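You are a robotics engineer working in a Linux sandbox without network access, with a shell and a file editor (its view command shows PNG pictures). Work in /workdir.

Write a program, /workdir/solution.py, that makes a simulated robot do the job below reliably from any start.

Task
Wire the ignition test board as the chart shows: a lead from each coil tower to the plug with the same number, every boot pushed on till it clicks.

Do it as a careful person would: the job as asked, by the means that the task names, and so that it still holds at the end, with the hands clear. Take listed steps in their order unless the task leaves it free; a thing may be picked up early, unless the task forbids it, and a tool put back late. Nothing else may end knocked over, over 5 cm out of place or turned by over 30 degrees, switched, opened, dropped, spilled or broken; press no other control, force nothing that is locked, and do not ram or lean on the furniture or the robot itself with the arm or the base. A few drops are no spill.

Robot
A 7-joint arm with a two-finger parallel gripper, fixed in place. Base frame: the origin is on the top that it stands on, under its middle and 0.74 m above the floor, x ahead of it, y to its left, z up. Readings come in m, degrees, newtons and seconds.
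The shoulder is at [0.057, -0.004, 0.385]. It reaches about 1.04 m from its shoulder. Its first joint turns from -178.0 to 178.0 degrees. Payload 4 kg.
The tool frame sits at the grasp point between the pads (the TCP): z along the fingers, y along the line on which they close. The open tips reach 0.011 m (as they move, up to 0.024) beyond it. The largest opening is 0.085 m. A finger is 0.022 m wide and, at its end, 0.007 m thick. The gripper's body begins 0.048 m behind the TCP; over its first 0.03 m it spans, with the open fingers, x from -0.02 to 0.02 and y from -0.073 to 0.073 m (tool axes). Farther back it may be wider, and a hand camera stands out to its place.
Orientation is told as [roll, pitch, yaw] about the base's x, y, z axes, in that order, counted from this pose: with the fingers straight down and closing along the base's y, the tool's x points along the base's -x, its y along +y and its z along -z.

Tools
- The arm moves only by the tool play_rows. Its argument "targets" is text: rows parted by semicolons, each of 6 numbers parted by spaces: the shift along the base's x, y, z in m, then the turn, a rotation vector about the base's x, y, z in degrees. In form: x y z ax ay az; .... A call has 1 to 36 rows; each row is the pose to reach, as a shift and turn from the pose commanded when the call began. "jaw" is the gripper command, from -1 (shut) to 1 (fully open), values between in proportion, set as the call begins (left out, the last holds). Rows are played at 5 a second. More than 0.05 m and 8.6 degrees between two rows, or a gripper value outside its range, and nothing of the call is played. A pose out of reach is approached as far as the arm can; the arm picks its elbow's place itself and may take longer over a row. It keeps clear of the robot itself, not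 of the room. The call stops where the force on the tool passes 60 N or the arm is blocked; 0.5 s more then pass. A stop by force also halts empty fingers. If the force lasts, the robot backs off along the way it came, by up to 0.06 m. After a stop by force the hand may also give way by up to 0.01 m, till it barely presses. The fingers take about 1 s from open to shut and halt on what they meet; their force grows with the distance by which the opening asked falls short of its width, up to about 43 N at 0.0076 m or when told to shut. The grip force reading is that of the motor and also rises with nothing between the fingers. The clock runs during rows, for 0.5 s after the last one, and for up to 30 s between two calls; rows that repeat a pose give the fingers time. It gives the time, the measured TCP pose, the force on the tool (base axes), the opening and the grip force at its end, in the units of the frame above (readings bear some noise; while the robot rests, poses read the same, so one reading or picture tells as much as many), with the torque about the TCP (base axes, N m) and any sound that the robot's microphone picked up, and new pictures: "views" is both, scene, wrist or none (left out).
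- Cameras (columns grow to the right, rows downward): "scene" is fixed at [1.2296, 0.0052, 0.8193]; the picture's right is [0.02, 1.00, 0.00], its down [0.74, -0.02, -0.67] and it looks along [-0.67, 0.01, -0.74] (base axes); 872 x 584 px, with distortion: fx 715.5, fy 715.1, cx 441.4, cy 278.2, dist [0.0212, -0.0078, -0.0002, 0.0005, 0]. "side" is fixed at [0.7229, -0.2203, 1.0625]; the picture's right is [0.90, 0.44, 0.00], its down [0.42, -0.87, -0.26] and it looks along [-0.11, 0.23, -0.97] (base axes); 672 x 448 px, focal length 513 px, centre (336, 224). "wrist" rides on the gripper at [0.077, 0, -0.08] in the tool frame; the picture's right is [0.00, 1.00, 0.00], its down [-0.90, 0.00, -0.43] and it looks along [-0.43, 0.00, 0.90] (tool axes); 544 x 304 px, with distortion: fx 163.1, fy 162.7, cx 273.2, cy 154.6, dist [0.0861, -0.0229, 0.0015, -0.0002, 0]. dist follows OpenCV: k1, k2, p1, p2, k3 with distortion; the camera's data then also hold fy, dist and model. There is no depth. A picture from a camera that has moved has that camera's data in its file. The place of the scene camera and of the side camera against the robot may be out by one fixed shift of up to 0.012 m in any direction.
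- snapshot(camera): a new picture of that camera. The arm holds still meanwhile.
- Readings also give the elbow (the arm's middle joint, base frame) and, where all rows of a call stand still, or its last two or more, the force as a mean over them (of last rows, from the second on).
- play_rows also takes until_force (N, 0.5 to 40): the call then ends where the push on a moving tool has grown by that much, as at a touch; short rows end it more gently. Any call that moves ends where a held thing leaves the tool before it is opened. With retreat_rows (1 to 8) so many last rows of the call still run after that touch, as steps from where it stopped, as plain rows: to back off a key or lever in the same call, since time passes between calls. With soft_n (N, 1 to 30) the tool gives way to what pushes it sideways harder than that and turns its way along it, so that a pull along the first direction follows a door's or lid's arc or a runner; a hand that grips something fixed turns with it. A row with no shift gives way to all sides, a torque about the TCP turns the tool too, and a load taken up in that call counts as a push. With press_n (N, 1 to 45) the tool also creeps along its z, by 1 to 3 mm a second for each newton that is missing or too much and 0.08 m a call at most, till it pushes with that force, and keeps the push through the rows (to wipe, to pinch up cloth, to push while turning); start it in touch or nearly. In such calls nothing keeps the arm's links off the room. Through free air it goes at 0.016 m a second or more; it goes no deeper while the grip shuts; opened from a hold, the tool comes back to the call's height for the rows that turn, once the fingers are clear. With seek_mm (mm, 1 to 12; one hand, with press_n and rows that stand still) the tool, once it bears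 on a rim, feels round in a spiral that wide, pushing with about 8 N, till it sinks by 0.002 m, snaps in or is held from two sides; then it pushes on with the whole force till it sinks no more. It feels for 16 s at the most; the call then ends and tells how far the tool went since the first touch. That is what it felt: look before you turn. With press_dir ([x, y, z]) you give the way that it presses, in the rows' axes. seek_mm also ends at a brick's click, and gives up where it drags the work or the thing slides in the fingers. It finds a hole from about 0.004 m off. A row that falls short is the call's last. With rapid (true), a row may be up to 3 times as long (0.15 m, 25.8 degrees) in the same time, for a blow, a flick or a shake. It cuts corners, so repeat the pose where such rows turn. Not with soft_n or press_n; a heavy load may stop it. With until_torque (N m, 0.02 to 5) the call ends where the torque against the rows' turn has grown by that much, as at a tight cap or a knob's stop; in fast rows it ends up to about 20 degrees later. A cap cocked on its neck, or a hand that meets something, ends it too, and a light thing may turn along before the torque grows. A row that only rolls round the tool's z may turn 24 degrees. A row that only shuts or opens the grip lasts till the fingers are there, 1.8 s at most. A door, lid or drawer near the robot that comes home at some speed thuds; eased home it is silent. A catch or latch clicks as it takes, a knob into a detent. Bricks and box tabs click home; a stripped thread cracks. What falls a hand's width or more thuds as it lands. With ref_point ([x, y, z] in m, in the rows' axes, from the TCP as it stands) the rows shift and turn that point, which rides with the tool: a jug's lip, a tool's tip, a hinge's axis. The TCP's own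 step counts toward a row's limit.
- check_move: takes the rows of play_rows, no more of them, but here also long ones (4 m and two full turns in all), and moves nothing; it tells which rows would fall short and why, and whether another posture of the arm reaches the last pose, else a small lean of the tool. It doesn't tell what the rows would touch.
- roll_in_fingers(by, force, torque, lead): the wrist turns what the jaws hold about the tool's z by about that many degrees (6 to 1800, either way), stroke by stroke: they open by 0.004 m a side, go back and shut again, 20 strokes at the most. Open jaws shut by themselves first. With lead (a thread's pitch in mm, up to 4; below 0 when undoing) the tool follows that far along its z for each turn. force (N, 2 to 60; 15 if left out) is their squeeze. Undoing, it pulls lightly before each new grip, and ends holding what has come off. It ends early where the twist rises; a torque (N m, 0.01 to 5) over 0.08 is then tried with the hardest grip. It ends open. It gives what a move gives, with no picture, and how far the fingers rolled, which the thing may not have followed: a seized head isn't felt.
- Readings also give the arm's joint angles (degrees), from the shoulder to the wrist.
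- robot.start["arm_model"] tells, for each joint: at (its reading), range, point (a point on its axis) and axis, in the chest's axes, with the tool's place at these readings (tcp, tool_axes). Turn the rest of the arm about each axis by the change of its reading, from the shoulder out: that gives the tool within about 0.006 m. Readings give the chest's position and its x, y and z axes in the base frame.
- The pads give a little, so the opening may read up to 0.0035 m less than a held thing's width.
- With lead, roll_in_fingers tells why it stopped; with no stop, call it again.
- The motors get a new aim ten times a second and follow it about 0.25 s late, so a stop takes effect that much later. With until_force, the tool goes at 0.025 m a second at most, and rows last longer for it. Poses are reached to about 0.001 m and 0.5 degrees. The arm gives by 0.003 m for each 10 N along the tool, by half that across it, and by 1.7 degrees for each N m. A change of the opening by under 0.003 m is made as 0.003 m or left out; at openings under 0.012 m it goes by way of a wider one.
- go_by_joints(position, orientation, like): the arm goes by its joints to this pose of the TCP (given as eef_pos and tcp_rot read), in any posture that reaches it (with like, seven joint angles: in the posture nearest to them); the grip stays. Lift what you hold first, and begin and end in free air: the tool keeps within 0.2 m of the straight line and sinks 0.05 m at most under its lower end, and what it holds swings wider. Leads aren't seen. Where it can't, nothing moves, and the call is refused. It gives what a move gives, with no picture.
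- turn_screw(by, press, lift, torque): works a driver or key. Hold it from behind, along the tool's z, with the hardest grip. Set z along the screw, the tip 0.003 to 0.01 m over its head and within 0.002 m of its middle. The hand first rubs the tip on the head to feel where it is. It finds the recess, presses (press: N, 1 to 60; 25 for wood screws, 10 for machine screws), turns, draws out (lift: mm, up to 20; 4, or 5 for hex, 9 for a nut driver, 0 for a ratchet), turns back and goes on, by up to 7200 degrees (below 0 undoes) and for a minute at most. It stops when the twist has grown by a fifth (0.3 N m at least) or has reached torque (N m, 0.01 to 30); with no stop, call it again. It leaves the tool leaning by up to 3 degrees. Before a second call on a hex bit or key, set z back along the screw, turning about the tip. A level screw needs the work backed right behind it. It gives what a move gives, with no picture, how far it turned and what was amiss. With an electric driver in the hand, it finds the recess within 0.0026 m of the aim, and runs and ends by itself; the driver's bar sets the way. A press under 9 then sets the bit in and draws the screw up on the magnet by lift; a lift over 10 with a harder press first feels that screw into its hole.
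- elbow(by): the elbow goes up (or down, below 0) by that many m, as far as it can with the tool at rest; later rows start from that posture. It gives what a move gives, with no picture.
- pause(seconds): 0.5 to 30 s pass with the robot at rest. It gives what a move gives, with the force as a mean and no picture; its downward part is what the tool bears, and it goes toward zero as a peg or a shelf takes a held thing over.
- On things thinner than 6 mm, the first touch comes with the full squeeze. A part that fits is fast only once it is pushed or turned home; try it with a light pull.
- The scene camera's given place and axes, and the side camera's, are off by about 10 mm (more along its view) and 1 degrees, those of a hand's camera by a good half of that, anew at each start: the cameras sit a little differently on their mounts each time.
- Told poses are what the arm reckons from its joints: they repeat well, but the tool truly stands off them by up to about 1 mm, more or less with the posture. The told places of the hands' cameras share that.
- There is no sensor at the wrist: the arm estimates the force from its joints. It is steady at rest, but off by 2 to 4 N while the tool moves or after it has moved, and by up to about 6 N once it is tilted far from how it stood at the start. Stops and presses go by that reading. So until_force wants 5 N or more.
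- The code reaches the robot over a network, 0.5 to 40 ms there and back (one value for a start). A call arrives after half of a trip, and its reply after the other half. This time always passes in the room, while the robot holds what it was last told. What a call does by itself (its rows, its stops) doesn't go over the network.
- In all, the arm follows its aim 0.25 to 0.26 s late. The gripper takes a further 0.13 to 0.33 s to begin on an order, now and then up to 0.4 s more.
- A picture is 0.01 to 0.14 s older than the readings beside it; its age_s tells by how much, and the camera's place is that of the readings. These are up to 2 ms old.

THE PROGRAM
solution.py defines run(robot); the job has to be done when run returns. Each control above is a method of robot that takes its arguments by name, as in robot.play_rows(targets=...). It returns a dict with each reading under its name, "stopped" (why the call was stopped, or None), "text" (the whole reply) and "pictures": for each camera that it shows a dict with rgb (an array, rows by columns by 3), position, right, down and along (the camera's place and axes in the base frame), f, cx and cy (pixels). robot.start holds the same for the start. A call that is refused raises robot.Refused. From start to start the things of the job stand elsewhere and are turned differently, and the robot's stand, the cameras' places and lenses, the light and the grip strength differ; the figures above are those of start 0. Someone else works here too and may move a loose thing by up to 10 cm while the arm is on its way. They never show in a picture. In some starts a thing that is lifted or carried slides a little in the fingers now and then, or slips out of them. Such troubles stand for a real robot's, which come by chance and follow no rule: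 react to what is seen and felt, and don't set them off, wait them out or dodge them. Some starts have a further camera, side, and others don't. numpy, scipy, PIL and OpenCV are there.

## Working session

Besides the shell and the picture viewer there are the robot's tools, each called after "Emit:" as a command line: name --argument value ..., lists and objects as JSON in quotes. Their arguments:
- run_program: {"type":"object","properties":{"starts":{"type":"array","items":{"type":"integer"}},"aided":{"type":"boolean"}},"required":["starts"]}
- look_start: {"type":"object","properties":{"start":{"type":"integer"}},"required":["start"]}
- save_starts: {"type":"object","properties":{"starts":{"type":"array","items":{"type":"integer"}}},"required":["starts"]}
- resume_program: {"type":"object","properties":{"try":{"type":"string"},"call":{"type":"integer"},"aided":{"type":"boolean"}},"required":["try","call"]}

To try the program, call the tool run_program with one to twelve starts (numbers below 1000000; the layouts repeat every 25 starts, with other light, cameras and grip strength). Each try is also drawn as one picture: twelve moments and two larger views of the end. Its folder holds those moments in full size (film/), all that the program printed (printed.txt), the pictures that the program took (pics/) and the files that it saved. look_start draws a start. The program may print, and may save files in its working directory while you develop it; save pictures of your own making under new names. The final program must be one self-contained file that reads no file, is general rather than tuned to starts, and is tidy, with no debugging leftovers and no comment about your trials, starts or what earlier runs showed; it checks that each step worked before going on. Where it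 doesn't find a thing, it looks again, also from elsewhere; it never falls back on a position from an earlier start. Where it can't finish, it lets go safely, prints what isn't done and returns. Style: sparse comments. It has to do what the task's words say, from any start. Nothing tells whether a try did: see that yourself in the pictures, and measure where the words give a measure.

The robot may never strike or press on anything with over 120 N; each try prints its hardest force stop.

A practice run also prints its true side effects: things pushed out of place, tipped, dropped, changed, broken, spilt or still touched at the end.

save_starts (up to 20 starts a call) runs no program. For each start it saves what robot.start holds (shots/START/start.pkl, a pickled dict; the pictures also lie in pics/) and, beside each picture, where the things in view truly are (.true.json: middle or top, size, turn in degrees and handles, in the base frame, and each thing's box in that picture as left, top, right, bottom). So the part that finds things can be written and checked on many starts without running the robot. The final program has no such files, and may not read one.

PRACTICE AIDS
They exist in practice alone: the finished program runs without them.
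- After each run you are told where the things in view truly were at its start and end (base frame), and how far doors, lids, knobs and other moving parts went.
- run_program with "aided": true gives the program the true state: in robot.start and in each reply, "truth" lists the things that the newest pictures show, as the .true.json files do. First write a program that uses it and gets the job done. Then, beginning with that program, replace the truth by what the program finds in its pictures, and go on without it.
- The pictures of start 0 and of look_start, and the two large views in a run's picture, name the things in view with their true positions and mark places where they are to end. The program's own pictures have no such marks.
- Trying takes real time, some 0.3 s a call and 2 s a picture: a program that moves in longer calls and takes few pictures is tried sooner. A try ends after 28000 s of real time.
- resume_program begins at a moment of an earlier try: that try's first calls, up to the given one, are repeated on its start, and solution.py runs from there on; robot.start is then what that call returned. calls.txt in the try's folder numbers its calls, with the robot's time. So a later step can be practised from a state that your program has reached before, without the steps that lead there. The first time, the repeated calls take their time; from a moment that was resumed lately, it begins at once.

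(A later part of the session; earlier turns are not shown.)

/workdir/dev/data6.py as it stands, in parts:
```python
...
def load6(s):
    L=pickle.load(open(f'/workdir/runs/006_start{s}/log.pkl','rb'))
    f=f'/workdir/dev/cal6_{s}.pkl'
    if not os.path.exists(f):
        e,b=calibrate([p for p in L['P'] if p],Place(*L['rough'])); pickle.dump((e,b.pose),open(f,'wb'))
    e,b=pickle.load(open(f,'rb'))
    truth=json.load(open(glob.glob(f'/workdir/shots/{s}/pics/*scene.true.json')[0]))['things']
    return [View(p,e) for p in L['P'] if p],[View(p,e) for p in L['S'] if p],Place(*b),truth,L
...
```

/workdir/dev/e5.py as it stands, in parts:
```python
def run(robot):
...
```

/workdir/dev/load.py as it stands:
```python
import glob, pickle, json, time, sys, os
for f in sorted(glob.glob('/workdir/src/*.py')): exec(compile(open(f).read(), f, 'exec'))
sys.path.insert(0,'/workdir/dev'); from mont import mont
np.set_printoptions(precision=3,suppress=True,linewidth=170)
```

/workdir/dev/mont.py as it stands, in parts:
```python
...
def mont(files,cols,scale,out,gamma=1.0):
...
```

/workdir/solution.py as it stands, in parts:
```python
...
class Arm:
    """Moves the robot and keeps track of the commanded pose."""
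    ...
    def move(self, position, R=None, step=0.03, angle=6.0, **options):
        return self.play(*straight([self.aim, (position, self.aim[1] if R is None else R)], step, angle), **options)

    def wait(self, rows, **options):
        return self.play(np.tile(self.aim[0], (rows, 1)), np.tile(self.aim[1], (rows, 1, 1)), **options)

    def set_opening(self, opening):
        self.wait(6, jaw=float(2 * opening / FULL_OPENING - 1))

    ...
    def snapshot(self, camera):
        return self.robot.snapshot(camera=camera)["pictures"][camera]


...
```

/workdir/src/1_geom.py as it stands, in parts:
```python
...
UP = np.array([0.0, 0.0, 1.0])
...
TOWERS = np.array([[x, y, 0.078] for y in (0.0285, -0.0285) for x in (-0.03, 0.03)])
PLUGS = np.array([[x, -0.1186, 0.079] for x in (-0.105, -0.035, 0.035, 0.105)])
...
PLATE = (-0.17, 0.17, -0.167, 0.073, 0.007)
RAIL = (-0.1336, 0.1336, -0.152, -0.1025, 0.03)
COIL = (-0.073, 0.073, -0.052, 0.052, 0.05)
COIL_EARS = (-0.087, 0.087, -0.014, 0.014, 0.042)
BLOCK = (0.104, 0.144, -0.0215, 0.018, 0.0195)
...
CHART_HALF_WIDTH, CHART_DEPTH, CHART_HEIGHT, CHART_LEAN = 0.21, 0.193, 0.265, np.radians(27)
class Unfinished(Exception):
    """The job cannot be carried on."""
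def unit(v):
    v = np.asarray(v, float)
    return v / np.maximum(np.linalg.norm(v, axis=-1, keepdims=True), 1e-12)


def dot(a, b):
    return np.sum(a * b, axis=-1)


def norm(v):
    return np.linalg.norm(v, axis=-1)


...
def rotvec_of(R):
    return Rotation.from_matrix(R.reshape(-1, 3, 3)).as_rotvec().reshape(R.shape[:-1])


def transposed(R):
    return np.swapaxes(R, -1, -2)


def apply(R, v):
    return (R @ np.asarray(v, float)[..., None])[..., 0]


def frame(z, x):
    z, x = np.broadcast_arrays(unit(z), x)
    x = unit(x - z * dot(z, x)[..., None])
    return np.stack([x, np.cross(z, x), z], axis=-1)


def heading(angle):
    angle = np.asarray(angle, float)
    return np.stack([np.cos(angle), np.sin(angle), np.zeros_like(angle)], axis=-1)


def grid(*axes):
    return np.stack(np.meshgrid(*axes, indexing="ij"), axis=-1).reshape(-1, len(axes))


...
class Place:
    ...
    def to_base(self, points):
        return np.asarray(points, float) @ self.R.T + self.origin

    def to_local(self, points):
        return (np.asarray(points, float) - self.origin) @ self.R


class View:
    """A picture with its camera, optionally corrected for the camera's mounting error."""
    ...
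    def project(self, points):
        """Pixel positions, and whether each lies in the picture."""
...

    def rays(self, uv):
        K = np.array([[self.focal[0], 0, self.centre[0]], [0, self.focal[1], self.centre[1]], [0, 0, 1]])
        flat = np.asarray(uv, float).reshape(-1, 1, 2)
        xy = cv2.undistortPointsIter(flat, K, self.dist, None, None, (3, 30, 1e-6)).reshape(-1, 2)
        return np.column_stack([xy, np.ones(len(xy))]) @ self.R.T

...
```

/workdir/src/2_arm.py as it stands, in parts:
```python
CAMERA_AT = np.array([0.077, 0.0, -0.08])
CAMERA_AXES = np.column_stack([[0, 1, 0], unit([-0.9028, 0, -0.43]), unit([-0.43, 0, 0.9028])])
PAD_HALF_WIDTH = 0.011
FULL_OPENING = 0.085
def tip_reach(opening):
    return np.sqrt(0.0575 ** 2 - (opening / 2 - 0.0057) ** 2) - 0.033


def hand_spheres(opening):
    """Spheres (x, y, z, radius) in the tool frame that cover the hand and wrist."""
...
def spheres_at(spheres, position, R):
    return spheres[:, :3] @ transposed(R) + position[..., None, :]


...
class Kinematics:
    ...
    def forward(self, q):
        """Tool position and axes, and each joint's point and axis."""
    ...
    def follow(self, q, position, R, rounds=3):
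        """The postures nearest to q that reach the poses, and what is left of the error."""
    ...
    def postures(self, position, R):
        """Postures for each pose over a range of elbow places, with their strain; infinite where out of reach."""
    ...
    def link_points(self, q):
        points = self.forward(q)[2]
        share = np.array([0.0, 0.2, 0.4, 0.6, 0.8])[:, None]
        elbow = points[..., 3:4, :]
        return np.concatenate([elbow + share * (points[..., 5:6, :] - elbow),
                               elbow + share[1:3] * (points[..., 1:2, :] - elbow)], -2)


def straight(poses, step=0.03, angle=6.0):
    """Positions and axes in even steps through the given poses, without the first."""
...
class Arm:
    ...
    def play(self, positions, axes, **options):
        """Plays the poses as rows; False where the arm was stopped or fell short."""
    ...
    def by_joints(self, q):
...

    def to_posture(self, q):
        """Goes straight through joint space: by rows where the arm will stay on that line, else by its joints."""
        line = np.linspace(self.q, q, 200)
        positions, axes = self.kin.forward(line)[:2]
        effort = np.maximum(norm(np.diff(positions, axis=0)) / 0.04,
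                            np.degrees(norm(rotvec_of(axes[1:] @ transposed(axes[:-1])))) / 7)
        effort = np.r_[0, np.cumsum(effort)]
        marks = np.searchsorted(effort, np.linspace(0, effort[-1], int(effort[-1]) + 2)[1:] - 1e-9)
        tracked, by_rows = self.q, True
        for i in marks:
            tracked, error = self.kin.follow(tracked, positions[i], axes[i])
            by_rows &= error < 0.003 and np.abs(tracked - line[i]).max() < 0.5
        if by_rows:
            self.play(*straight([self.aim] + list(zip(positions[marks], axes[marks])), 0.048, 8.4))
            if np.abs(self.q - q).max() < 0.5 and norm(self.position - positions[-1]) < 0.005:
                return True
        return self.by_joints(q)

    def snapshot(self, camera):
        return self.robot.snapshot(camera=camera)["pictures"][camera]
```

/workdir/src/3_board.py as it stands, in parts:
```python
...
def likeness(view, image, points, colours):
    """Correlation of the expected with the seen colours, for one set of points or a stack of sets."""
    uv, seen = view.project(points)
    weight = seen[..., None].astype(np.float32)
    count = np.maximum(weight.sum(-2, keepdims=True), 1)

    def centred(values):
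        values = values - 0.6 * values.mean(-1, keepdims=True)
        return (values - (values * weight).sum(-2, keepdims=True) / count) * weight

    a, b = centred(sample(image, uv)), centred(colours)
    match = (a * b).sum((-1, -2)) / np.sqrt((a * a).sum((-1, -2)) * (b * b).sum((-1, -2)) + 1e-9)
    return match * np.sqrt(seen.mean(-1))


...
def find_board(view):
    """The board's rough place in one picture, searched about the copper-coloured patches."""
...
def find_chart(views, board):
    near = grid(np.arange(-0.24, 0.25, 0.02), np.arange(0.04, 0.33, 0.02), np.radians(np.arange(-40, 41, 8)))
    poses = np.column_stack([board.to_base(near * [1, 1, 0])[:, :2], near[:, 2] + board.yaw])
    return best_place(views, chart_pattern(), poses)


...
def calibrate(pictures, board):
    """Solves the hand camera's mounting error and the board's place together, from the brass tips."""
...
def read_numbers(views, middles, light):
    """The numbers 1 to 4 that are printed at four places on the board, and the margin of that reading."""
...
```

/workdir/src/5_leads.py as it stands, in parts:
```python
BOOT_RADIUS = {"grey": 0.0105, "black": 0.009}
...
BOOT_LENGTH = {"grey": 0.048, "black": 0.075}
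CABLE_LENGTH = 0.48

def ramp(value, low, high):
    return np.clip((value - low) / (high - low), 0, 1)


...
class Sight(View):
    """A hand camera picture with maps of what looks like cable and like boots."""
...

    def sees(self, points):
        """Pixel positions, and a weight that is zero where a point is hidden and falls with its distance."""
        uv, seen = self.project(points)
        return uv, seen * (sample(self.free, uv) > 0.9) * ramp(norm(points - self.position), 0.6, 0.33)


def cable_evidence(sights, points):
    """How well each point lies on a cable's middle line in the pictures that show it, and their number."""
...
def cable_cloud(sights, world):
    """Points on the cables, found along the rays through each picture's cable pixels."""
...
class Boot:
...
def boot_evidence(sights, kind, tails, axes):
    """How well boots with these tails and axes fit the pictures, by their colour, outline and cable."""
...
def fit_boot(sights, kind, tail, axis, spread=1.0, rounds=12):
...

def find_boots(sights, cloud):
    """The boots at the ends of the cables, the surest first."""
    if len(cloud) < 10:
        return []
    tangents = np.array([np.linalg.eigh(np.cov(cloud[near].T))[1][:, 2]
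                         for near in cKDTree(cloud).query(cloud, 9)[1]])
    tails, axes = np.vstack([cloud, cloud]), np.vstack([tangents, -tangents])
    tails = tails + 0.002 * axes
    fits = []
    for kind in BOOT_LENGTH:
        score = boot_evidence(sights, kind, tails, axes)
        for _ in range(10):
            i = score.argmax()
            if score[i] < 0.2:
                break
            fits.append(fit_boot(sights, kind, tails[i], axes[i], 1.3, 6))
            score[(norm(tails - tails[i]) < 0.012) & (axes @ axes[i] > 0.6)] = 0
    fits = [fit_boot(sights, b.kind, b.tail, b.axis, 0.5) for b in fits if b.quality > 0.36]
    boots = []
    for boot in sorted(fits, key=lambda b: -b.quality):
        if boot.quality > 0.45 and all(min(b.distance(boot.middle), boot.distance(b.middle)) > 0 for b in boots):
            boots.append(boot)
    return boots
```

```bash
cd /workdir && git init -q 2>/dev/null; mv src/5_leads.py src/4_leads.py && mv src/4_world.py dev/old_world.py && cat >> src/4_leads.py <<'EOF'


def trace(cable, boot, others):
    """Follows the cable from a boot: the likeliest line, and for each other boot the likeliest line that ends there."""
    step, limit = 0.008, 0.0065
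    bends = np.vstack([np.zeros(2)] + [size * heading(np.arange(n) * 2 * np.pi / n)[:, :2]
                                       for size, n in ((0.14, 6), (0.3, 8), (0.5, 8))])
    lines, ways, costs = boot.tail[None, None], -boot.axis[None], np.zeros(1)
    joined, half = {}, None
    for count in range(1, int(1.25 * CABLE_LENGTH / step)):
        across = frame(ways, np.array([0.37, 0.61, 0.7]))[..., :2]
        ways = unit(ways[:, None] + bends @ transposed(across))
        ends = lines[:, None, -1] + step * ways
        off = np.minimum(cable.query(ends, distance_upper_bound=limit)[0], limit)
        costs = (costs[:, None] + (off / 0.004) ** 2 + 5 * dot(bends, bends)).ravel()
        ends, ways = ends.reshape(-1, 3), ways.reshape(-1, 3)
        order = np.argsort(costs)[:1500]
        cells = np.round(np.hstack([ends[order] / 0.004, ways[order] / 0.4])) @ 1000.0 ** np.arange(-1, 2, 0.5)
        keep = order[np.sort(np.unique(cells, return_index=True)[1])[:160]]
        lines = np.concatenate([lines[keep // len(bends)], ends[keep, None]], 1)
        ways, costs = ways[keep], costs[keep]
        if count == int(0.55 * CABLE_LENGTH / step):
            half = lines[0]
        for other in others:
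            miss = norm(lines[:, -1] - other.tail)
            total = costs + (miss / 0.005) ** 2 + 8 * (1 - ways @ other.axis)
            total += ((count * step - CABLE_LENGTH) / 0.02) ** 2
            i = total.argmin()
            if miss[i] < 0.012 and total[i] < joined.get(other, (np.inf,))[0]:
                joined[other] = total[i], lines[i]
    return half, joined
EOF
cat > src/5_world.py <<'EOF'
CABLE_RADIUS = 0.0035


def box_distance(points, box, bottom=-1.0):
    x0, x1, y0, y1, top = box
    low, high = np.array([x0, y0, bottom]), np.array([x1, y1, top])
    out = np.maximum(low - points, points - high)
    return norm(np.maximum(out, 0)) + np.minimum(out.max(-1), 0)


def post_distance(points, centre, radius, top):
    aside = np.hypot(points[..., 0] - centre[0], points[..., 1] - centre[1]) - radius
    above = points[..., 2] - top
    return np.hypot(np.maximum(aside, 0), np.maximum(above, 0)) + np.minimum(np.maximum(aside, above), 0)


def segment_distance(points, a, b):
    share = np.clip(dot(points - a, b - a) / dot(b - a, b - a), 0, 1)
    return norm(points - a - share[..., None] * (b - a))


class World:
    """What is known of the bench: the board, the chart, the boots and the cables."""

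    def __init__(self, board):
        self.board = board
        self.chart = None
        self.loose, self.seated = [], {}
        self.cloud = np.zeros((0, 3))
        self.lines, self.partner = {}, {}
        self.unseen_height = 0.0

    def update(self, sights):
        """Replaces what was known of the part of the bench that these pictures show."""
        evidence, count = cable_evidence(sights, self.cloud)
        fresh = cable_cloud(sights, self)
        stays = (count < 2.2) | (evidence > 0.45)
        if len(fresh):
            stays &= cKDTree(fresh).query(self.cloud)[0] > 0.006
        self.cloud = np.vstack([self.cloud[stays], fresh])
        found = find_boots(sights, fresh, self.loose)
        found += [b for b in self.loose if cable_evidence(sights, np.array([b.mouth, b.tail]))[1].min() < 2.2]
        self.loose = distinct(found, list(self.seated.values()))
        self.pair_up()

    def pair_up(self):
        """Traces the leads; each boot gets its cable's line and, where that was followed through, its partner."""
        boots = self.loose + list(self.seated.values())
        cable = cKDTree(self.cloud)
        self.lines, self.partner, links = {}, {}, []
        for boot in boots:
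            self.lines[boot], joined = trace(cable, boot, [b for b in boots if b.kind != boot.kind])
            links += [(cost, boot, other, line) for other, (cost, line) in joined.items() if cost < 90]
        for _, boot, other, line in sorted(links, key=lambda link: link[0]):
            if boot not in self.partner and other not in self.partner:
                self.partner[boot], self.partner[other] = other, boot
                self.lines[boot], self.lines[other] = line, line[::-1]

    def cable_without(self, line):
        if len(line) == 0:
            return cKDTree(self.cloud)
        return cKDTree(self.cloud[cKDTree(line).query(self.cloud)[0] > 0.0065])

    def board_distance(self, points):
        local = self.board.to_local(points)
        distance = box_distance(local, PLATE[:4] + (0.08,))
        near = distance < 0.05
        p = local[near]
        parts = [box_distance(p, box) for box in (PLATE, RAIL, COIL, COIL_EARS, BLOCK)]
        nearest = np.column_stack([np.abs(np.abs(p[:, 0]) - 0.07), p[:, 1:]])
        parts += [post_distance(nearest, (0.035, PLUGS[0, 1]), *size) for size in ((0.0095, 0.046), (0.0053, 0.079))]
        parts += [post_distance(np.abs(p), TOWERS[1], *size) for size in ((0.0115, 0.057), (0.007, 0.078))]
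        distance[near] = np.min(parts, axis=0)
        return distance

    def room_distance(self, points):
        """Distance from the chart, the wall behind it and the robot's own stand."""
        if self.chart is None:
            chart = box_distance(self.board.to_local(points), (-0.36, 0.36, 0.1, 0.5, 0.28))
        else:
            p = self.chart.to_local(points)
            face = p[..., 2] * np.sin(CHART_LEAN) - p[..., 1] * np.cos(CHART_LEAN)
            box = box_distance(p, (-CHART_HALF_WIDTH, CHART_HALF_WIDTH, 0, CHART_DEPTH, CHART_HEIGHT))
            chart = np.maximum(face, box) - 0.006
        wall = 0.36 - self.board.to_local(points)[..., 1]
        return np.min([chart, wall, box_distance(points, (-0.1, 0.125, -0.125, 0.21, 0.105), 0.06),
                       post_distance(points, (0, 0), 0.1, 0.07), post_distance(points, (0.06, 0), 0.055, 0.45),
                       post_distance(points, (-0.055, 0.17), 0.04, 2.0)], axis=0)

    def gaps(self, points, radii, without=()):
        """Gap between each sphere and the hard things."""
        distance = np.min([points[..., 2], self.board_distance(points), self.room_distance(points) - 0.004], axis=0)
        for boot in self.loose + list(self.seated.values()):
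            if boot not in without:
                near = norm(points - boot.middle) < 0.14
                distance[near] = np.minimum(distance[near], boot.distance(points[near]))
        return distance - radii

    def brushing(self, points, radii, cable, margin):
        """How deep each set of spheres gets into the cables, or into the space where unseen ones may be."""
        distance = cable.query(points, distance_upper_bound=0.06 + margin)[0] - CABLE_RADIUS
        if self.unseen_height:
            unseen = box_distance(self.board.to_local(points), (-0.22, 0.22, -0.22, 0.1, self.unseen_height))
            distance = np.minimum(distance, np.maximum(unseen, -0.01))
        return np.maximum(margin + radii - distance, 0).sum(-1)


def arm_spheres(kin, q, spheres):
    points = np.concatenate([spheres_at(spheres, *kin.forward(q)[:2]), kin.link_points(q)], -2)
    return points, np.r_[spheres[:, 3], np.full(points.shape[-2] - len(spheres), kin.LINK_RADIUS)]


def best_way(world, kin, start, goal, spheres, cable, without=(), anchor=None, climb=1.0):
    """The cost and the postures of the best of a family of ways between two postures."""
    share = np.linspace(0, 1, 25)
    lifts = ramp(np.minimum(share, 1 - share), 0, 0.22)[:, None]
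    seeds, places = [], []
    for progress in (share[:, None], ramp(share, 0.14, 0.86)[:, None]):
        line = start + progress * (goal - start)
        curved = kin.forward(line)[0]
        for base in (curved, curved[0] + progress * (curved[-1] - curved[0])):
            for height, front in itertools.product((0, 0.17, 0.23, 0.3, 0.38, 0.48), (0, 0.1)):
                seeds.append(line)
                places.append(base + lifts * (np.maximum(height - base[:, 2:], 0) * UP - front * world.board.R[:, 1]))
    seeds, places = np.array(seeds), np.array(places)
    q, error = kin.follow(seeds, places, kin.forward(seeds)[1], 6)
    jumps = np.abs(np.diff(q, axis=1)).max((1, 2))
    good = (error.max(1) < 0.004) & (jumps < 0.15 + 2 * np.abs(goal - start).max() / 20)
    q, places = q[good], places[good]
    if len(q) == 0:
        return np.inf, None
    q = np.stack([q[:, :-1], (q[:, :-1] + q[:, 1:]) / 2], 2).reshape(len(q), -1, 7)
    q = np.concatenate([q, np.tile(goal, (len(q), 1, 1))], 1)
    points, radii = arm_spheres(kin, q, spheres)
    gap = world.gaps(points, radii, without).min(-1)
    ends = np.linspace(0, 1, q.shape[1])
    allowed = np.minimum(gap[:, :1] + 0.08 * ends, gap[:, -1:] + 0.08 * ends[::-1]) - 0.003
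    cost = np.where(np.all(gap >= np.minimum(allowed, 0.015), axis=1), 0, np.inf)
    cost += 3 * np.maximum(np.minimum(allowed, 0.04) - gap, 0).sum(1)
    cost += 4 * world.brushing(points, radii, cable, 0.015).sum(1)
    cost += norm(np.diff(places, axis=1)).sum(1) + climb * places[..., 2].max(1)
    cost += np.minimum(kin.strain(q), 3).mean(1)
    if anchor is not None:
        stretch = norm(places - anchor)
        cost += 20 * np.maximum(stretch - np.maximum(0.36, stretch[:, :1]), 0).sum(1)
    return cost.min(), q[cost.argmin()]


def travel(world, arm, goal):
    """Takes the empty hand to a posture through free air."""
    spheres, cable = hand_spheres(arm.opening), cKDTree(world.cloud)
    for _ in range(3):
        cost, way = best_way(world, arm.kin, arm.q, goal, spheres, cable, climb=0)
        if not np.isfinite(cost):
            return False
        if arm.run(way):
            return True
    return False


class Viewpoints:
    """Postures from which the hand camera sees a patch of the bench, handed out so that they differ."""

    def __init__(self, world, kin, centre, radius, distance, random):
        count = 1500
        targets = centre + radius * np.vstack([np.zeros(3), heading(np.arange(6) * np.pi / 3)])
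        slant = np.radians(60) * np.sqrt(random.random((count, 1)))
        away = np.sin(slant) * heading(random.uniform(0, 2 * np.pi, count)) + np.cos(slant) * UP
        stretch = random.uniform(0.85, 1.5, count)
        eyes = centre + away * distance * stretch[:, None]
        camera = frame(-away + random.normal(0, 0.3, (count, 3)), heading(random.uniform(0, 2 * np.pi, count)))
        local = (targets - eyes[:, None]) @ camera
        x, y = np.moveaxis(local[..., :2] / np.maximum(local[..., 2:], 1e-3), -1, 0)
        shown = (np.abs(x) < 1.3) & (y > -0.8) & (y < np.where(np.abs(x) < 0.25, 0.5, 0.18))
        keep = shown[:, 0] & (shown.mean(1) > 0.7)
        axes = camera[keep] @ CAMERA_AXES.T
        q, strain = kin.postures(eyes[keep] - axes @ CAMERA_AT, axes)
        cost = 5 * (1 - shown.mean(1)) + 3 * stretch + 0.8 * slant[:, 0] ** 2
        view, posture = np.nonzero(strain < 1.2)
        self.q, self.cost = q[view, posture], cost[keep][view] + strain[view, posture]
        self.away, self.right = away[keep][view], camera[keep][view, :, 0]
        self.world, self.kin = world, kin
        self.likeness = np.zeros(len(view))

    def next(self, start, rolled=0.0):
        cost = self.cost + 0.55 * norm(self.q - start) + self.likeness
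        cable = cKDTree(self.world.cloud)
        for batch in np.array_split(np.argsort(cost), len(cost) // 150 + 1):
            points, radii = arm_spheres(self.kin, self.q[batch], hand_spheres(FULL_OPENING))
            free = self.world.gaps(points, radii).min(-1, initial=1) > 0.04
            free &= self.world.brushing(points, radii, cable, 0.03) == 0
            if free.any():
                i = batch[free.argmax()]
                self.likeness += 6 * np.exp(-(norm(self.away - self.away[i]) / 0.38) ** 2)
                self.likeness += rolled * np.exp(-(norm(self.right - self.right[i]) / 0.6) ** 2)
                return self.q[i]
        return None
EOF
python3 - <<'EOF'
s=open('/workdir/src/4_leads.py').read()
a=s.index("def find_boots"); b=s.index("def trace")
s=s[:a]+'''def distinct(boots, taken=()):
    """The boots that don't overlap a surer one, or one of those taken."""
    kept = []
    for boot in sorted(boots, key=lambda b: -b.quality):
        if all(min(b.distance(boot.middle), boot.distance(b.middle)) > 0.002 for b in [*kept, *taken]):
            kept.append(boot)
    return kept


def find_boots(sights, cloud, known):
    """The boots at the ends of the cables and at the places where some were before."""
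    fits = [fit_boot(sights, b.kind, b.tail, b.axis, 1.0, 6) for b in known]
    if len(cloud) >= 10:
        tangents = np.array([np.linalg.eigh(np.cov(cloud[near].T))[1][:, 2]
                             for near in cKDTree(cloud).query(cloud, 9)[1]])
        axes = np.vstack([tangents, -tangents])
        tails = np.vstack([cloud, cloud]) + 0.002 * axes
        for kind in BOOT_LENGTH:
            score = boot_evidence(sights, kind, tails, axes)
            for _ in range(12):
                i = score.argmax()
                if score[i] < 0.2:
                    break
                fits.append(fit_boot(sights, kind, tails[i], axes[i], 1.3, 6))
                score[(norm(tails - tails[i]) < 0.012) & (axes @ axes[i] > 0.6)] = 0
    fits = [fit_boot(sights, b.kind, b.tail, b.axis, 0.5) for b in fits if b.quality > 0.42]
    return distinct([b for b in fits if b.quality > 0.66])


'''+s[b:]
open('/workdir/src/4_leads.py','w').write(s)
s=open('/workdir/src/2_arm.py').read()
a=s.index("    def to_posture"); b=s.index("    def snapshot")
s=s[:a]+'''    def run(self, way, step=0.045, angle=8.0):
        """Follows a line of postures: by rows where the arm will stay on it, else by its joints."""
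        fine = np.concatenate([np.linspace(a, b, 8, endpoint=False) for a, b in zip(way, way[1:])] + [way[-1:]])
        positions, axes = self.kin.forward(fine)[:2]
        effort = np.maximum(norm(np.diff(positions, axis=0)) / step,
                            np.degrees(norm(rotvec_of(axes[1:] @ transposed(axes[:-1])))) / angle)
        effort = np.r_[0, np.cumsum(effort)] / 0.85
        marks = np.searchsorted(effort, np.linspace(0, effort[-1], int(effort[-1]) + 2)[1:] - 1e-9)
        tracked, by_rows = self.q, True
        for i in marks:
            tracked, error = self.kin.follow(tracked, positions[i], axes[i])
            by_rows &= error < 0.003 and np.abs(tracked - fine[i]).max() < 0.6
        if not by_rows:
            return all(self.by_joints(way[round(share * (len(way) - 1))]) for share in (0.25, 0.5, 0.75, 1))
        arrived = self.play(*straight([self.aim] + list(zip(positions[marks], axes[marks])), 0.048, 8.4))
        return arrived and (np.abs(self.q - way[-1]).max() < 0.7 or self.by_joints(way[-1]))

'''+s[b:]
open('/workdir/src/2_arm.py','w').write(s)
EOF
cat > src/6_plan.py <<'EOF'
SEAT_DEPTH = {"grey": 0.0185, "black": 0.03}
GRIP_PLACES = {"grey": (0.016, 0.021), "black": (0.024, 0.034, 0.044)}
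GRIP_SLANTS = [(np.radians(slant), side) for side, slants in ((1, (15, 25, 35, 45, 52)), (-1, (5, 15, 25)))
               for slant in slants]
APPROACH, HOVER = 0.06, 0.045


def hand_axes(axis, outward, slant, side):
    """Tool axes for a hold across an axis from one side of it; side 1 has the camera toward the axis' head."""
    cos, sin = np.cos(slant)[..., None], np.sin(slant)[..., None]
    return frame(sin * axis - cos * outward, np.asarray(side)[..., None] * (cos * axis + sin * outward))


class Grip:
    """Where a boot sits in the tool frame."""

    def __init__(self, kind, mouth, axis):
        self.kind, self.mouth, self.axis = kind, mouth, axis

    def spheres(self):
        line = self.mouth - np.arange(0.008, BOOT_LENGTH[self.kind], 0.012)[:, None] * self.axis
        return np.column_stack([line, np.full(len(line), BOOT_RADIUS[self.kind])])

    def upright(self, mouth, yaw):
        """The tool poses that hold the boot upright with its mouth at a point."""
        R = frame(-UP, heading(yaw)) @ frame(self.axis, np.array([0.0, 1.0, 0.0])).T
        return mouth - R @ self.mouth, R


def reaching(kin, position, R, shifts):
    """For each pose and wrist branch the best posture, and its worst strain over some shifts of the pose."""
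    q, strain = kin.postures(position, R)
    q, strain = q.reshape(len(q), 2, -1, 7), strain.reshape(len(q), 2, -1)
    q = np.take_along_axis(q, strain.argmin(2)[..., None, None], 2)[:, :, 0]
    pose, branch = np.nonzero(np.isfinite(strain.min(2)))
    q, strain = q[pose, branch], np.zeros(len(pose))
    for shift in shifts if len(q) else ():
        moved, error = kin.follow(q, (position + shift)[pose], R[pose], 5)
        strain = np.maximum(strain, np.where(error < 0.001, kin.strain(moved), np.inf))
    good = np.isfinite(strain)
    return pose[good], (moved if len(q) else q)[good], strain[good]


def insertions(world, kin, grip, seat, cable, without):
    """The ways to push a held boot onto its seat: their costs, turns about the vertical and hovering postures."""
    yaws = np.radians(np.arange(0, 360, 12))
    position, R = grip.upright(seat, yaws)
    spheres = hand_spheres(2 * BOOT_RADIUS[grip.kind] + 0.01)
    shifts = [-0.05 * R[..., 2], -0.025 * R[..., 2], 0 * UP, 0.02 * UP, HOVER * UP]
    points = np.stack([spheres_at(spheres, position + shift, R) for shift in shifts], 1)
    gap = world.gaps(points, spheres[:, 3], without)
    body = spheres[:, 2] < -0.015
    cost = np.where(gap.min((1, 2)) > 0.001, 100 * np.maximum(0.014 - gap[..., body].min((1, 2)), 0), np.inf)
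    cost += 12 * world.brushing(points, spheres[:, 3], cable, 0.004).sum(1)
    free = np.flatnonzero(np.isfinite(cost))
    if len(free) == 0:
        return np.zeros(0), np.zeros(0), np.zeros((0, 7))
    pose, q, strain = reaching(kin, position[free], R[free], [shifts[0][free], -0.005 * UP, shifts[-1]])
    points, radii = arm_spheres(kin, q, np.zeros((0, 4)))
    strain[world.gaps(points, radii).min(-1, initial=1) < 0.05] = np.inf
    return cost[free][pose] + strain, yaws[free][pose], q


class Grasps:
    """The possible grasps of a round part, out of a set of places on it and slants of the hand."""

    def __init__(self, world, kin, centres, axes, radius, slants, cable, without, least_bite):
        rolls = np.radians(np.arange(0, 360, 12))
        place, shape, roll = grid(range(len(centres)), range(len(slants)), range(len(rolls))).T
        slant, side = np.array(slants)[shape].T
        across = frame(axes, UP + 1e-3 * world.board.R[:, 0])[place]
        outward = apply(across, heading(rolls[roll]))
        R = hand_axes(axes[place], outward, slant, side)
        spare = np.array([0.016, 0.009])
        shut, *opened = [hand_spheres(2 * radius + extra) for extra in (0, *spare)]
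        tips = np.vstack([s[s[:, 2] > 0.015] for s in (shut, opened[0])])
        depth = np.full(len(R), 0.014)
        for _ in range(5):
            position = centres[place] - depth[:, None] * R[..., 2]
            depth += np.maximum(0.0012 - world.gaps(spheres_at(tips, position, R), tips[:, 3], without).min(1), 0)
        bite = (tip_reach(2 * radius) - depth) * np.cos(slant) + PAD_HALF_WIDTH * np.abs(np.sin(slant))
        keep = np.flatnonzero((bite > least_bite) & (R[:, 2, 2] < 0.1))
        position, R = (centres[place] - depth[:, None] * R[..., 2])[keep], R[keep]
        costs = []
        for extra, spheres in zip(spare, opened):
            points = np.stack([spheres_at(spheres, position - back * R[..., 2], R) for back in (0, 0.02, APPROACH)]
                              + [spheres_at(shut, position, R)], 1)
            gap = world.gaps(points, spheres[:, 3], without)
            body = spheres[:, 2] < -0.015
            cost = np.where(gap.min((1, 2)) > 0.0005, 100 * np.maximum(0.012 - gap[..., body].min((1, 2)), 0), np.inf)
            cost += 12 * world.brushing(points, spheres[:, 3], cable, 0.003).sum(1)
            cost += 90 * world.brushing(points[:, [0, 3]][..., ~body, :], spheres[~body, 3], cable, 0.001).sum(1)
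            costs.append(cost + 70 * (spare[0] - extra))
        cost = np.min(costs, axis=0) + 350 * np.maximum(least_bite + 0.0045 - bite[keep], 0)
        opening = 2 * radius + spare[np.argmin(costs, axis=0)]
        free = np.flatnonzero(np.isfinite(cost))
        pose, self.q, strain = (np.zeros(0, int), np.zeros((0, 7)), np.zeros(0)) if len(free) == 0 else reaching(
            kin, position[free], R[free], [0 * UP, 0.07 * UP, -APPROACH * R[free][..., 2]])
        points, radii = arm_spheres(kin, self.q, np.zeros((0, 4)))
        strain[world.gaps(points, radii).min(-1, initial=1) < 0.04] = np.inf
        chosen = free[pose]
        self.cost, self.position, self.R, self.opening = cost[chosen] + strain, position[chosen], R[chosen], opening[chosen]
        self.place, self.shape = place[keep][chosen], shape[keep][chosen]

    def grip(self, i, boot):
        return Grip(boot.kind, (boot.mouth - self.position[i]) @ self.R[i], boot.axis @ self.R[i])


def plan_pick(world, kin, boot, seat):
    """The cost, the grasps and the best one among them for taking a boot to its seat."""
    line = world.lines[boot]
    places = np.array(GRIP_PLACES[boot.kind])[:, None]
    grasps = Grasps(world, kin, boot.mouth - places * boot.axis, np.tile(boot.axis, (len(places), 1)), boot.radius,
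                    GRIP_SLANTS, world.cable_without(line[:3]), [boot], 0.0048)
    cable = world.cable_without(line)
    total = np.full(len(grasps.cost), np.inf)
    for place, shape in set(zip(grasps.place, grasps.shape)):
        alike = np.flatnonzero((grasps.place == place) & (grasps.shape == shape))
        grip = grasps.grip(alike[grasps.cost[alike].argmin()], boot)
        cost, _, q = insertions(world, kin, grip, seat, cable, [boot])
        if len(cost):
            total[alike] = grasps.cost[alike] + (cost + 0.25 * norm(grasps.q[alike, None] - q)).min(1)
    return (total.min(), grasps, total.argmin()) if len(total) else (np.inf, grasps, None)
EOF
cat > /tmp/v.py <<'EOF'
exec(open('dev/data6.py').read())
ims=[]
for s in (0,1,5,12):
    P,S,b,t,L=load6(s)
    V=[Sight(v.picture,pickle.load(open(f'dev/cal6_{s}.pkl','rb'))[0],b) for v in P+S]
    w=World(b); w.chart=find_chart(V,b)[0]
    t2=time.time(); w.update(V); print(s,'update',time.time()-t2)
    kin=Kinematics(L['start'])
    for x in w.loose:
        t2=time.time()
        seat=b.to_base(TOWERS[3] if x.kind=='grey' else PLUGS[3])-SEAT_DEPTH[x.kind]*UP
        c,g,i=plan_pick(w,kin,x,seat)
        print(x.kind,b.to_local(x.middle),round(norm(x.middle[:2]-kin.shoulder[:2]),2),x in w.partner,len(w.lines[x])*.008-.008,round(c,2),len(g.cost),i is not None and (g.cost[i].round(2),np.degrees(GRIP_SLANTS[g.shape[i]][0]).round(),GRIP_SLANTS[g.shape[i]][1],g.place[i],g.opening[i],np.degrees(g.q[i]).round()),round(time.time()-t2,1))
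    t2=time.time(); vp=Viewpoints(w,kin,b.to_base([.3,-.08,0]),.15,.28,np.random.default_rng(0)); q=np.radians(L['start']['joint angles']); print(len(vp.q),time.time()-t2)
    for k in range(4):
        t2=time.time(); q1=vp.next(q); t3=time.time(); c,way=best_way(w,kin,q,q1,hand_spheres(.085),cKDTree(w.cloud)); q=q1
        p,R=kin.forward(q)[:2]; print(np.degrees(q).round(),b.to_local(p+R@CAMERA_AT),round(c,2),round(t3-t2,2),round(time.time()-t3,2))
    ims.append(top(w.cloud,b,w.loose,list(w.lines.values())))
mont(ims,2,0.7,'view/a.png')
EOF
python3 /tmp/v.py
```

```text
0 update 4.402471303939819
black [0.181 0.007 0.009] 0.62 True 0.464 inf 0 False 0.0
black [ 0.323 -0.018  0.008] 0.76 False 0.264 inf 0 False 0.0
grey [ 0.24  -0.01   0.012] 0.68 True 0.464 1.82 36 (np.float64(0.97), np.float64(35.0), 1, np.int64(0), np.float64(0.037000000000000005), array([  7.,  84.,   1.,  27., -37.,  85., 136.])) 0.2
black [-0.286 -0.087  0.004] 0.31 True 0.472 inf 0 False 0.0
grey [-0.226 -0.071  0.013] 0.33 True 0.472 1.52 92 (np.float64(0.56), np.float64(35.0), 1, np.int64(0), np.float64(0.037000000000000005), array([-13.,  65., -14.,  80.,  16.,  76., 156.])) 0.2
grey [ 0.385 -0.023  0.012] 0.82 False 0.264 inf 0 False 0.0
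5141 0.005097150802612305
[  22.   52.   -0.   83.   -2.   20. -108.] [ 0.141 -0.108  0.199] 1.03 0.02 0.13
[ 29.  51.  -0.  80.  25.  17. -79.] [ 0.264 -0.08   0.28 ] 0.27 0.01 0.18
[ 25.  50. -16. 116. 139.  40. -90.] [0.186 0.089 0.232] 0.37 0.01 0.12
[  -3.   69.  -13.   66.  116.  -40. -143.] [ 0.251 -0.214  0.193] 0.47 0.01 0.12
1 update 4.457209348678589
black [0.215 0.046 0.007] 0.18 False 0.264 1.56 30 (np.float64(0.92), np.float64(52.0), 1, np.int64(2), np.float64(0.034), array([  40.,   67.,   26.,  104.,   -9.,   61., -151.])) 0.2
black [-0.292 -0.015  0.009] 0.67 False 0.264 1.9 14 (np.float64(0.58), np.float64(5.0), -1, np.int64(2), np.float64(0.034), array([-30.,  71.,  -0.,  43.,   1.,  68.,  39.])) 0.1
grey [-0.245 -0.078  0.012] 0.65 False 0.264 2.26 20 (np.float64(0.0), np.float64(5.0), -1, np.int64(1), np.float64(0.037000000000000005), array([-23.,  69.,  -0.,  47.,   2.,  69.,  20.])) 0.1
grey [0.262 0.019 0.013] 0.16 False 0.264 0.73 59 (np.float64(0.04), np.float64(52.0), 1, np.int64(0), np.float64(0.037000000000000005), array([  48.,   67.,   26.,  106.,  -13.,   62., -152.])) 0.2
black [0.33 0.04 0.01] 0.11 False 0.264 0.69 70 (np.float64(0.09), np.float64(45.0), 1, np.int64(0), np.float64(0.034), array([  4.,  66., -29., 116.,  26.,  55., 148.])) 0.3
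8536 0.005669593811035156
[ -11.   31.   -0.  111.  -24.   71. -150.] [ 0.202 -0.031  0.347] 0.63 0.01 0.1
[  69.   65.   -0.   85.   14.   73. -151.] [ 0.416 -0.2    0.175] 0.57 0.01 0.1
[  27.   74.   -0.   59.   -9.   98. -154.] [ 0.232 -0.24   0.194] 0.28 0.01 0.06
[-57.  68. -62. 122.  41.  46. -83.] [ 0.1   -0.046  0.138] 0.5 0.01 0.09
5 update 4.32113790512085
black [0.225 0.026 0.008] 0.6 True 0.464 1.33 42 (np.float64(0.77), np.float64(35.0), 1, np.int64(2), np.float64(0.034), array([ 57.,  76.,   1.,  41., -27.,  83., 132.])) 0.3
black [ 0.231 -0.085  0.01 ] 0.64 True 0.464 5.08 78 (np.float64(4.48), np.float64(45.0), 1, np.int64(2), np.float64(0.034), array([ 41.,  79.,   1.,  44., -42.,  79., 144.])) 0.4
grey [ 0.286 -0.114  0.012] 0.7 True 0.464 2.74 22 (np.float64(1.99), np.float64(35.0), 1, np.int64(1), np.float64(0.037000000000000005), array([ 45.,  87.,   0.,  21., -39.,  85., 131.])) 0.2
grey [0.285 0.013 0.012] 0.66 True 0.464 1.59 44 (np.float64(0.81), np.float64(35.0), 1, np.int64(0), np.float64(0.037000000000000005), array([ 55.,  81.,   1.,  34., -37.,  83., 141.])) 0.2
grey [ 0.301 -0.105 -0.001] 0.71 False 0.264 inf 0 False 0.0
5659 0.0061359405517578125
[ 49.  59. -29.  59.  21.  62. 148.] [ 0.178 -0.048  0.26 ] 1.03 0.02 0.13
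[ 87.  58.  -0.  79.  31.  36. 131.] [0.198 0.112 0.145] 0.38 0.01 0.16
[77. 63. 13. 48. -5. 66. -7.] [ 0.36  -0.081  0.241] 0.29 0.02 0.13
[ 49.  66.  -0.  44. -26.  70. -91.] [ 0.177 -0.234  0.203] 0.28 0.02 0.1
12 update 3.6972405910491943
black [-0.249  0.07   0.008] 0.71 False 0.264 2.39 4 (np.float64(1.4), np.float64(5.0), -1, np.int64(0), np.float64(0.034), array([-38.,  78.,  -0.,  25.,   3.,  78.,  51.])) 0.1
black [0.193 0.019 0.009] 0.3 True 0.464 1.17 20 (np.float64(0.54), np.float64(52.0), 1, np.int64(2), np.float64(0.034), array([  36.,   68.,   24.,   97.,    9.,   59., -148.])) 0.2
grey [-0.204  0.032  0.013] 0.67 False 0.264 1.88 16 (np.float64(0.42), np.float64(15.0), -1, np.int64(0), np.float64(0.037000000000000005), array([-25.,  72.,  -0.,  43.,  21.,  71.,  31.])) 0.1
grey [0.255 0.019 0.013] 0.24 True 0.464 0.71 76 (np.float64(0.03), np.float64(52.0), 1, np.int64(1), np.float64(0.037000000000000005), array([  43.,   70.,   24.,  100.,    4.,   61., -151.])) 0.2
8609 0.005806922912597656
[ -7.  54. -32.  89.  23.  77. 151.] [ 0.27  -0.132  0.268] 0.63 0.01 0.1
[ 50.  34.  -0. 125.  27.  34.  94.] [ 0.493 -0.121  0.208] 0.35 0.01 0.13
[-13.  53.  15. 104. -37.  61.   1.] [ 0.093 -0.053  0.125] 0.45 0.01 0.15
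[-39.  48.  -0. 119. -38.  46. -76.] [0.203 0.09  0.153] 0.37 0.01 0.15
```

```bash
cd /workdir && python3 - <<'EOF'
s=open('src/4_leads.py').read()
s=s.replace("CABLE_LENGTH = 0.48","CABLE_LENGTH = 0.468")
open('src/4_leads.py','w').write(s)
s=open('src/5_world.py').read()
s=s.replace("""    def __init__(self, world, kin, centre, radius, distance, random):
        count = 1500
        targets = centre + radius * np.vstack([np.zeros(3), heading(np.arange(6) * np.pi / 3)])
        slant = np.radians(60) * np.sqrt(random.random((count, 1)))
        away = np.sin(slant) * heading(random.uniform(0, 2 * np.pi, count)) + np.cos(slant) * UP
""","""    def __init__(self, world, kin, random, centre, radius, distance, facing=UP):
        count = 4000
        axes = frame(facing, world.board.R[:, 0])
        targets = centre + radius * np.vstack([np.zeros(3), heading(np.arange(6) * np.pi / 3)]) @ axes.T
        slant = np.radians(60) * np.sqrt(random.random((count, 1)))
        away = (np.sin(slant) * heading(random.uniform(0, 2 * np.pi, count)) + np.cos(slant) * UP) @ axes.T
""")
s=s.replace("""        keep = shown[:, 0] & (shown.mean(1) > 0.7)
""","""        rays = targets + np.linspace(0.15, 0.9, 10)[:, None, None, None] * (eyes[:, None] - targets)
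        shown &= np.all(world.room_distance(rays) > np.minimum(world.room_distance(targets), 0.005), axis=0)
        keep = shown[:, 0] & (shown.mean(1) > 0.5)
""")
open('src/5_world.py','w').write(s)
s=open('src/3_board.py').read()
s=s.replace("""    uv, seen = view.project(points)
    weight = seen[..., None].astype(np.float32)""","""    uv, seen = view.sees(points)
    weight = seen[..., None].astype(np.float32)""")
open('src/3_board.py','w').write(s)
s=open('src/1_geom.py').read()
s=s.replace("""    def rays(self, uv):""","""    def sees(self, points):
        return self.project(points)

    def rays(self, uv):""")
open('src/1_geom.py','w').write(s)
EOF
cat > src/7_job.py <<'EOF'
class Job:
    def __init__(self, robot):
        self.robot = robot
        self.arm = Arm(robot)
        self.kin = self.arm.kin
        self.random = np.random.default_rng(1)
        self.world = self.error = None
        self.seats = {}

    def pictures(self, centre, radius, distance, facing=UP, rolled=0.0):
        """Yields hand camera pictures of a patch of the bench, each from another side."""
        if self.arm.opening < FULL_OPENING - 0.004:
            self.arm.set_opening(FULL_OPENING)
        viewpoints = Viewpoints(self.world, self.kin, self.random, centre, radius, distance, facing)
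        for _ in range(14):
            posture = viewpoints.next(self.arm.q, rolled)
            if posture is not None and travel(self.world, self.arm, posture):
                yield self.arm.snapshot("wrist")

    def sights(self, count, *patch):
        return [Sight(p, self.error, self.world.board) for p in itertools.islice(self.pictures(*patch), count)]

    def look(self, centre, radius, distance, count=5):
        self.world.update(self.sights(count, centre, radius, distance))

    def find_the_board(self):
        self.arm.move(self.arm.position * [1, 1, 0] + 0.37 * UP, jaw=1.0)
        rough = find_board(View(self.arm.snapshot("scene")))
        if rough is None:
            raise Unfinished("the board was not found")
        self.world = World(rough)
        pictures, result = [], None
        for picture in self.pictures(rough.to_base([0.03, -0.03, 0.05]), 0.11, 0.21, UP, 2.5):
            pictures.append(picture)
            result = calibrate(pictures, rough) if len(pictures) >= 6 else None
            if result:
                break
        if not result:
            raise Unfinished("the board could not be measured")
        self.error, board = result
        self.world.board = board
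        sights = [Sight(p, self.error, board) for p in pictures]
        towers, _ = read_numbers([(s, board) for s in sights], TOWERS * [1.97, 1, 0] + [0, 0.001, 0.05], True)
        plugs, _ = read_numbers([(s, board) for s in sights], PLUGS * [1, 0, 0] + [0, -0.1415, 0.03], False)
        for kind, numbers, tips in (("grey", towers, TOWERS), ("black", plugs, PLUGS)):
            for number, tip in zip(numbers, tips):
                self.seats[kind, number] = board.to_base(tip) - SEAT_DEPTH[kind] * UP
        facing = board.R @ unit([0, -1, 1.2])
        self.world.chart = find_chart(self.sights(2, board.to_base([0, 0.15, 0.1]), 0.14, 0.32, facing), board)[0]
        self.near = np.sign(board.to_local(self.kin.shoulder)[0])
        return towers, plugs

    def survey(self):
        for side in (-self.near, self.near):
            self.look(self.world.board.to_base([0.32 * side, -0.08, 0]), 0.16, 0.27, 6)

    def take(self, grasps, i, width):
        """Carries out a grasp and lifts; False where the fingers hold nothing of that width."""
        arm, position, R = self.arm, grasps.position[i], grasps.R[i]
        if not travel(self.world, arm, grasps.q[i]):
            return False
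        arm.move(position - APPROACH * R[:, 2], R)
        arm.set_opening(grasps.opening[i])
        arm.move(position - 0.02 * R[:, 2], R, 0.015)
        arm.move(position, R, 0.005, until_force=12)
        arm.wait(7, jaw=-1.0)
        if not width - 0.007 < arm.opening < width + 0.004:
            self.let_go()
            return False
        arm.move(position + 0.07 * UP, R, 0.015)
        return arm.opening > width - 0.009

    def let_go(self):
        arm = self.arm
        arm.set_opening(arm.opening + 0.013)
        arm.move(arm.position - 0.06 * arm.R[:, 2], None, 0.015)

    def carry_to_seat(self, boot, grip, seat, anchor):
        world, arm = self.world, self.arm
        cable = world.cable_without(world.lines[boot])
        costs, yaws, postures = insertions(world, self.kin, grip, seat, cable, [boot])
        costs = costs + 0.25 * norm(postures - arm.q)
        spheres = np.vstack([hand_spheres(arm.opening), grip.spheres()])
        options = [(i, *best_way(world, self.kin, arm.q, postures[i], spheres, cable, [boot], anchor))
                   for i in np.argsort(costs)[:5]]
        i, cost, way = min(options, key=lambda option: costs[option[0]] + 0.5 * option[1])
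        if not np.isfinite(cost + costs[i]) or not arm.run(way, 0.03, 6):
            return None
        return yaws[i]

    def push_on(self, grip, seat, yaw):
        """Feels for the socket and pushes the boot on; True once it has clicked."""
        arm = self.arm
        position, R = grip.upright(seat, yaw)
        outward = unit(R[:, 2] * [1, 1, 0])
        depth = SEAT_DEPTH[grip.kind]
        for shift in (0, 0.005, -0.005, 0.01, -0.01):
            aim = position + shift * outward
            arm.move(aim + (depth + 0.008) * UP, R, 0.015)
            clicks = arm.clicks
            arm.move(aim + (depth - 0.011) * UP, R, 0.003, until_force=12)
            if arm.position[2] < aim[2] + depth - 0.007:
                arm.move(aim - 0.012 * UP, R, 0.003, until_force=35)
            if arm.clicks > clicks:
                return True
            arm.move(arm.position * [1, 1, 0] + (aim[2] + depth + 0.008) * UP, R, 0.015)
        return False

    def fit(self, boot, key):
        """Takes a boot to a tower or plug and pushes it on."""
        world, seat = self.world, self.seats[key]
        self.look(boot.middle, 0.06, 0.17, 4)
        boot = min((b for b in world.loose if b.kind == boot.kind), key=lambda b: norm(b.middle - boot.middle))
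        cost, grasps, i = plan_pick(world, self.kin, boot, seat)
        if not np.isfinite(cost) or not self.take(grasps, i, 2 * boot.radius):
            return False
        grip = grasps.grip(i, boot)
        other = world.seated.get((OTHER[key[0]], key[1]))
        yaw = self.carry_to_seat(boot, grip, seat, other and other.tail)
        done = yaw is not None and self.push_on(grip, seat, yaw)
        self.let_go()
        self.forget(boot)
        if done:
            world.seated[key] = Boot(boot.kind, seat, -UP)
        world.unseen_height = 0.27
        self.look(world.board.to_base([0, -0.06, 0.07]), 0.18, 0.3, 6)
        world.unseen_height = 0.0
        return done

    def forget(self, boot):
        world = self.world
        world.cloud = world.cable_without(world.lines[boot]).data
        world.loose = [b for b in world.loose if b not in (boot, world.partner.get(boot))]


OTHER = {"grey": "black", "black": "grey"}
EOF
cat > dev/hooks.py <<'EOF'
import pickle, time, sys
np.set_printoptions(precision=3,suppress=True,linewidth=200)
class Proxy:
    def __init__(s,r): s.r=r; s.start=r.start; s.Refused=r.Refused; s.truth={}; s.n=0; s.last=None; s.log=open('replies.txt','w')
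    def __getattr__(s,name):
        f=getattr(s.r,name)
        def g(**k):
            s.n+=1
            try: out=f(**k)
            except s.Refused as e: print('REFUSED',s.n,name,e); raise
            s.last=out
            for p in out.get('pictures',{}).values(): p['truth']=out.get('truth')
            kk={a:(b if a!='targets' else len(b.split(';'))) for a,b in k.items()}
            s.log.write(f"#{s.n} {name} {kk}\n{out['text']}\n"); s.log.flush()
            if out.get('stopped') or 'heard' in out['text'] or 'out of reach' in out['text']:
                print('   !',s.n,name,kk,str(out.get('stopped'))[:60],[l for l in out['text'].splitlines() if l.startswith('heard')],'short' if 'out of reach' in out['text'] else '',out.get('eef_pos'),out.get('contact_force'),out.get('grip_width'))
            return out
        return g
T0=time.time(); LOOKS=[0]
def boot_rec(b): return (b.kind,b.mouth,b.axis,b.quality)
def world_rec(w):
    return dict(board=w.board.pose,chart=w.chart and w.chart.pose,loose=[boot_rec(b) for b in w.loose],seated={k:boot_rec(b) for k,b in w.seated.items()},cloud=w.cloud.copy(),unseen=w.unseen_height)
_update=World.update
def update(w,sights,*a):
    before=world_rec(w); t=time.time(); r=_update(w,sights,*a); LOOKS[0]+=1
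    pickle.dump(dict(before=before,after=world_rec(w),pics=[s.picture for s in sights],error=JOB.error,q=JOB.arm.q,call=JOB.robot.n,seats=JOB.seats),open(f'look{LOOKS[0]:02d}.pkl','wb'))
    print(f'look {LOOKS[0]} call {JOB.robot.n} t {time.time()-T0:.0f} n {len(sights)} ({time.time()-t:.1f}s):',' '.join(f"{b.kind[0]}{np.round(w.board.to_local(b.middle)*100).astype(int)}q{b.quality:.2f}{'P' if b in w.partner else ''}" for b in w.loose))
    return r
World.update=update
_init=Job.__init__
def init(s,robot):
    global JOB; JOB=s; pickle.dump(robot.start,open('start.pkl','wb')); _init(s,Proxy(robot))
Job.__init__=init
def logged(name):
    f=getattr(Job,name)
    def g(s,*a,**k):
        r=f(s,*a,**k); print(f'  {name} -> {r if not isinstance(r,float) else round(r,2)} call {s.robot.n} t {time.time()-T0:.0f} w {s.arm.opening} q {np.degrees(s.arm.q).round()}'); return r
    setattr(Job,name,g)
EOF
cat > dev/e6.py <<'EOF'
for n in ('take','carry_to_seat','push_on','fit'): logged(n)
def run(robot):
    job=Job(robot); print(job.find_the_board(), job.error, job.world.board.pose, np.degrees(job.world.board.yaw), job.world.chart.pose)
    job.survey(); w=job.world
    order=[4,1,3,2] if job.near<0 else [2,3,1,4]
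    for number in order:
        for step in range(2):
            keys=[(k,number) for k in OTHER if (k,number) not in w.seated]
            if len(keys)==2: cands=[b for b in w.loose if w.partner.get(b) not in w.seated.values()]
            else:
                s=w.seated[OTHER[keys[0][0]],number]
                if s not in w.partner: job.look(w.lines[s][-1]*[1,1,0],.15,.27,5)
                cands=[w.partner[s]] if s in w.partner else []
            opts=[(plan_pick(w,job.kin,b,job.seats[b.kind,number])[0]-(100*w.lines[b][:,2].mean() if len(keys)==2 else 0),b) for b in cands]
            print('options',number,[(b.kind,round(c,2)) for c,b in opts])
            if not opts or not np.isfinite(min(o[0] for o in opts)): print('stuck'); return
            b=min(opts,key=lambda o:o[0])[1]
            if not job.fit(b,(b.kind,number)): print('failed'); return
EOF
cat build.sh; cat dev/hooks.py dev/e6.py > /tmp/x.py; ./build.sh /tmp/x.py; python3 -c "import ast;ast.parse(open('solution.py').read())"
```

```text
#!/bin/bash
cd /workdir
: > solution.py
first=1
for f in src/*.py "$@"; do
  [ $first = 1 ] || printf '\n\n' >> solution.py
  first=0
  cat $f >> solution.py
done
python3 -c "import ast;ast.parse(open('solution.py').read())"
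```

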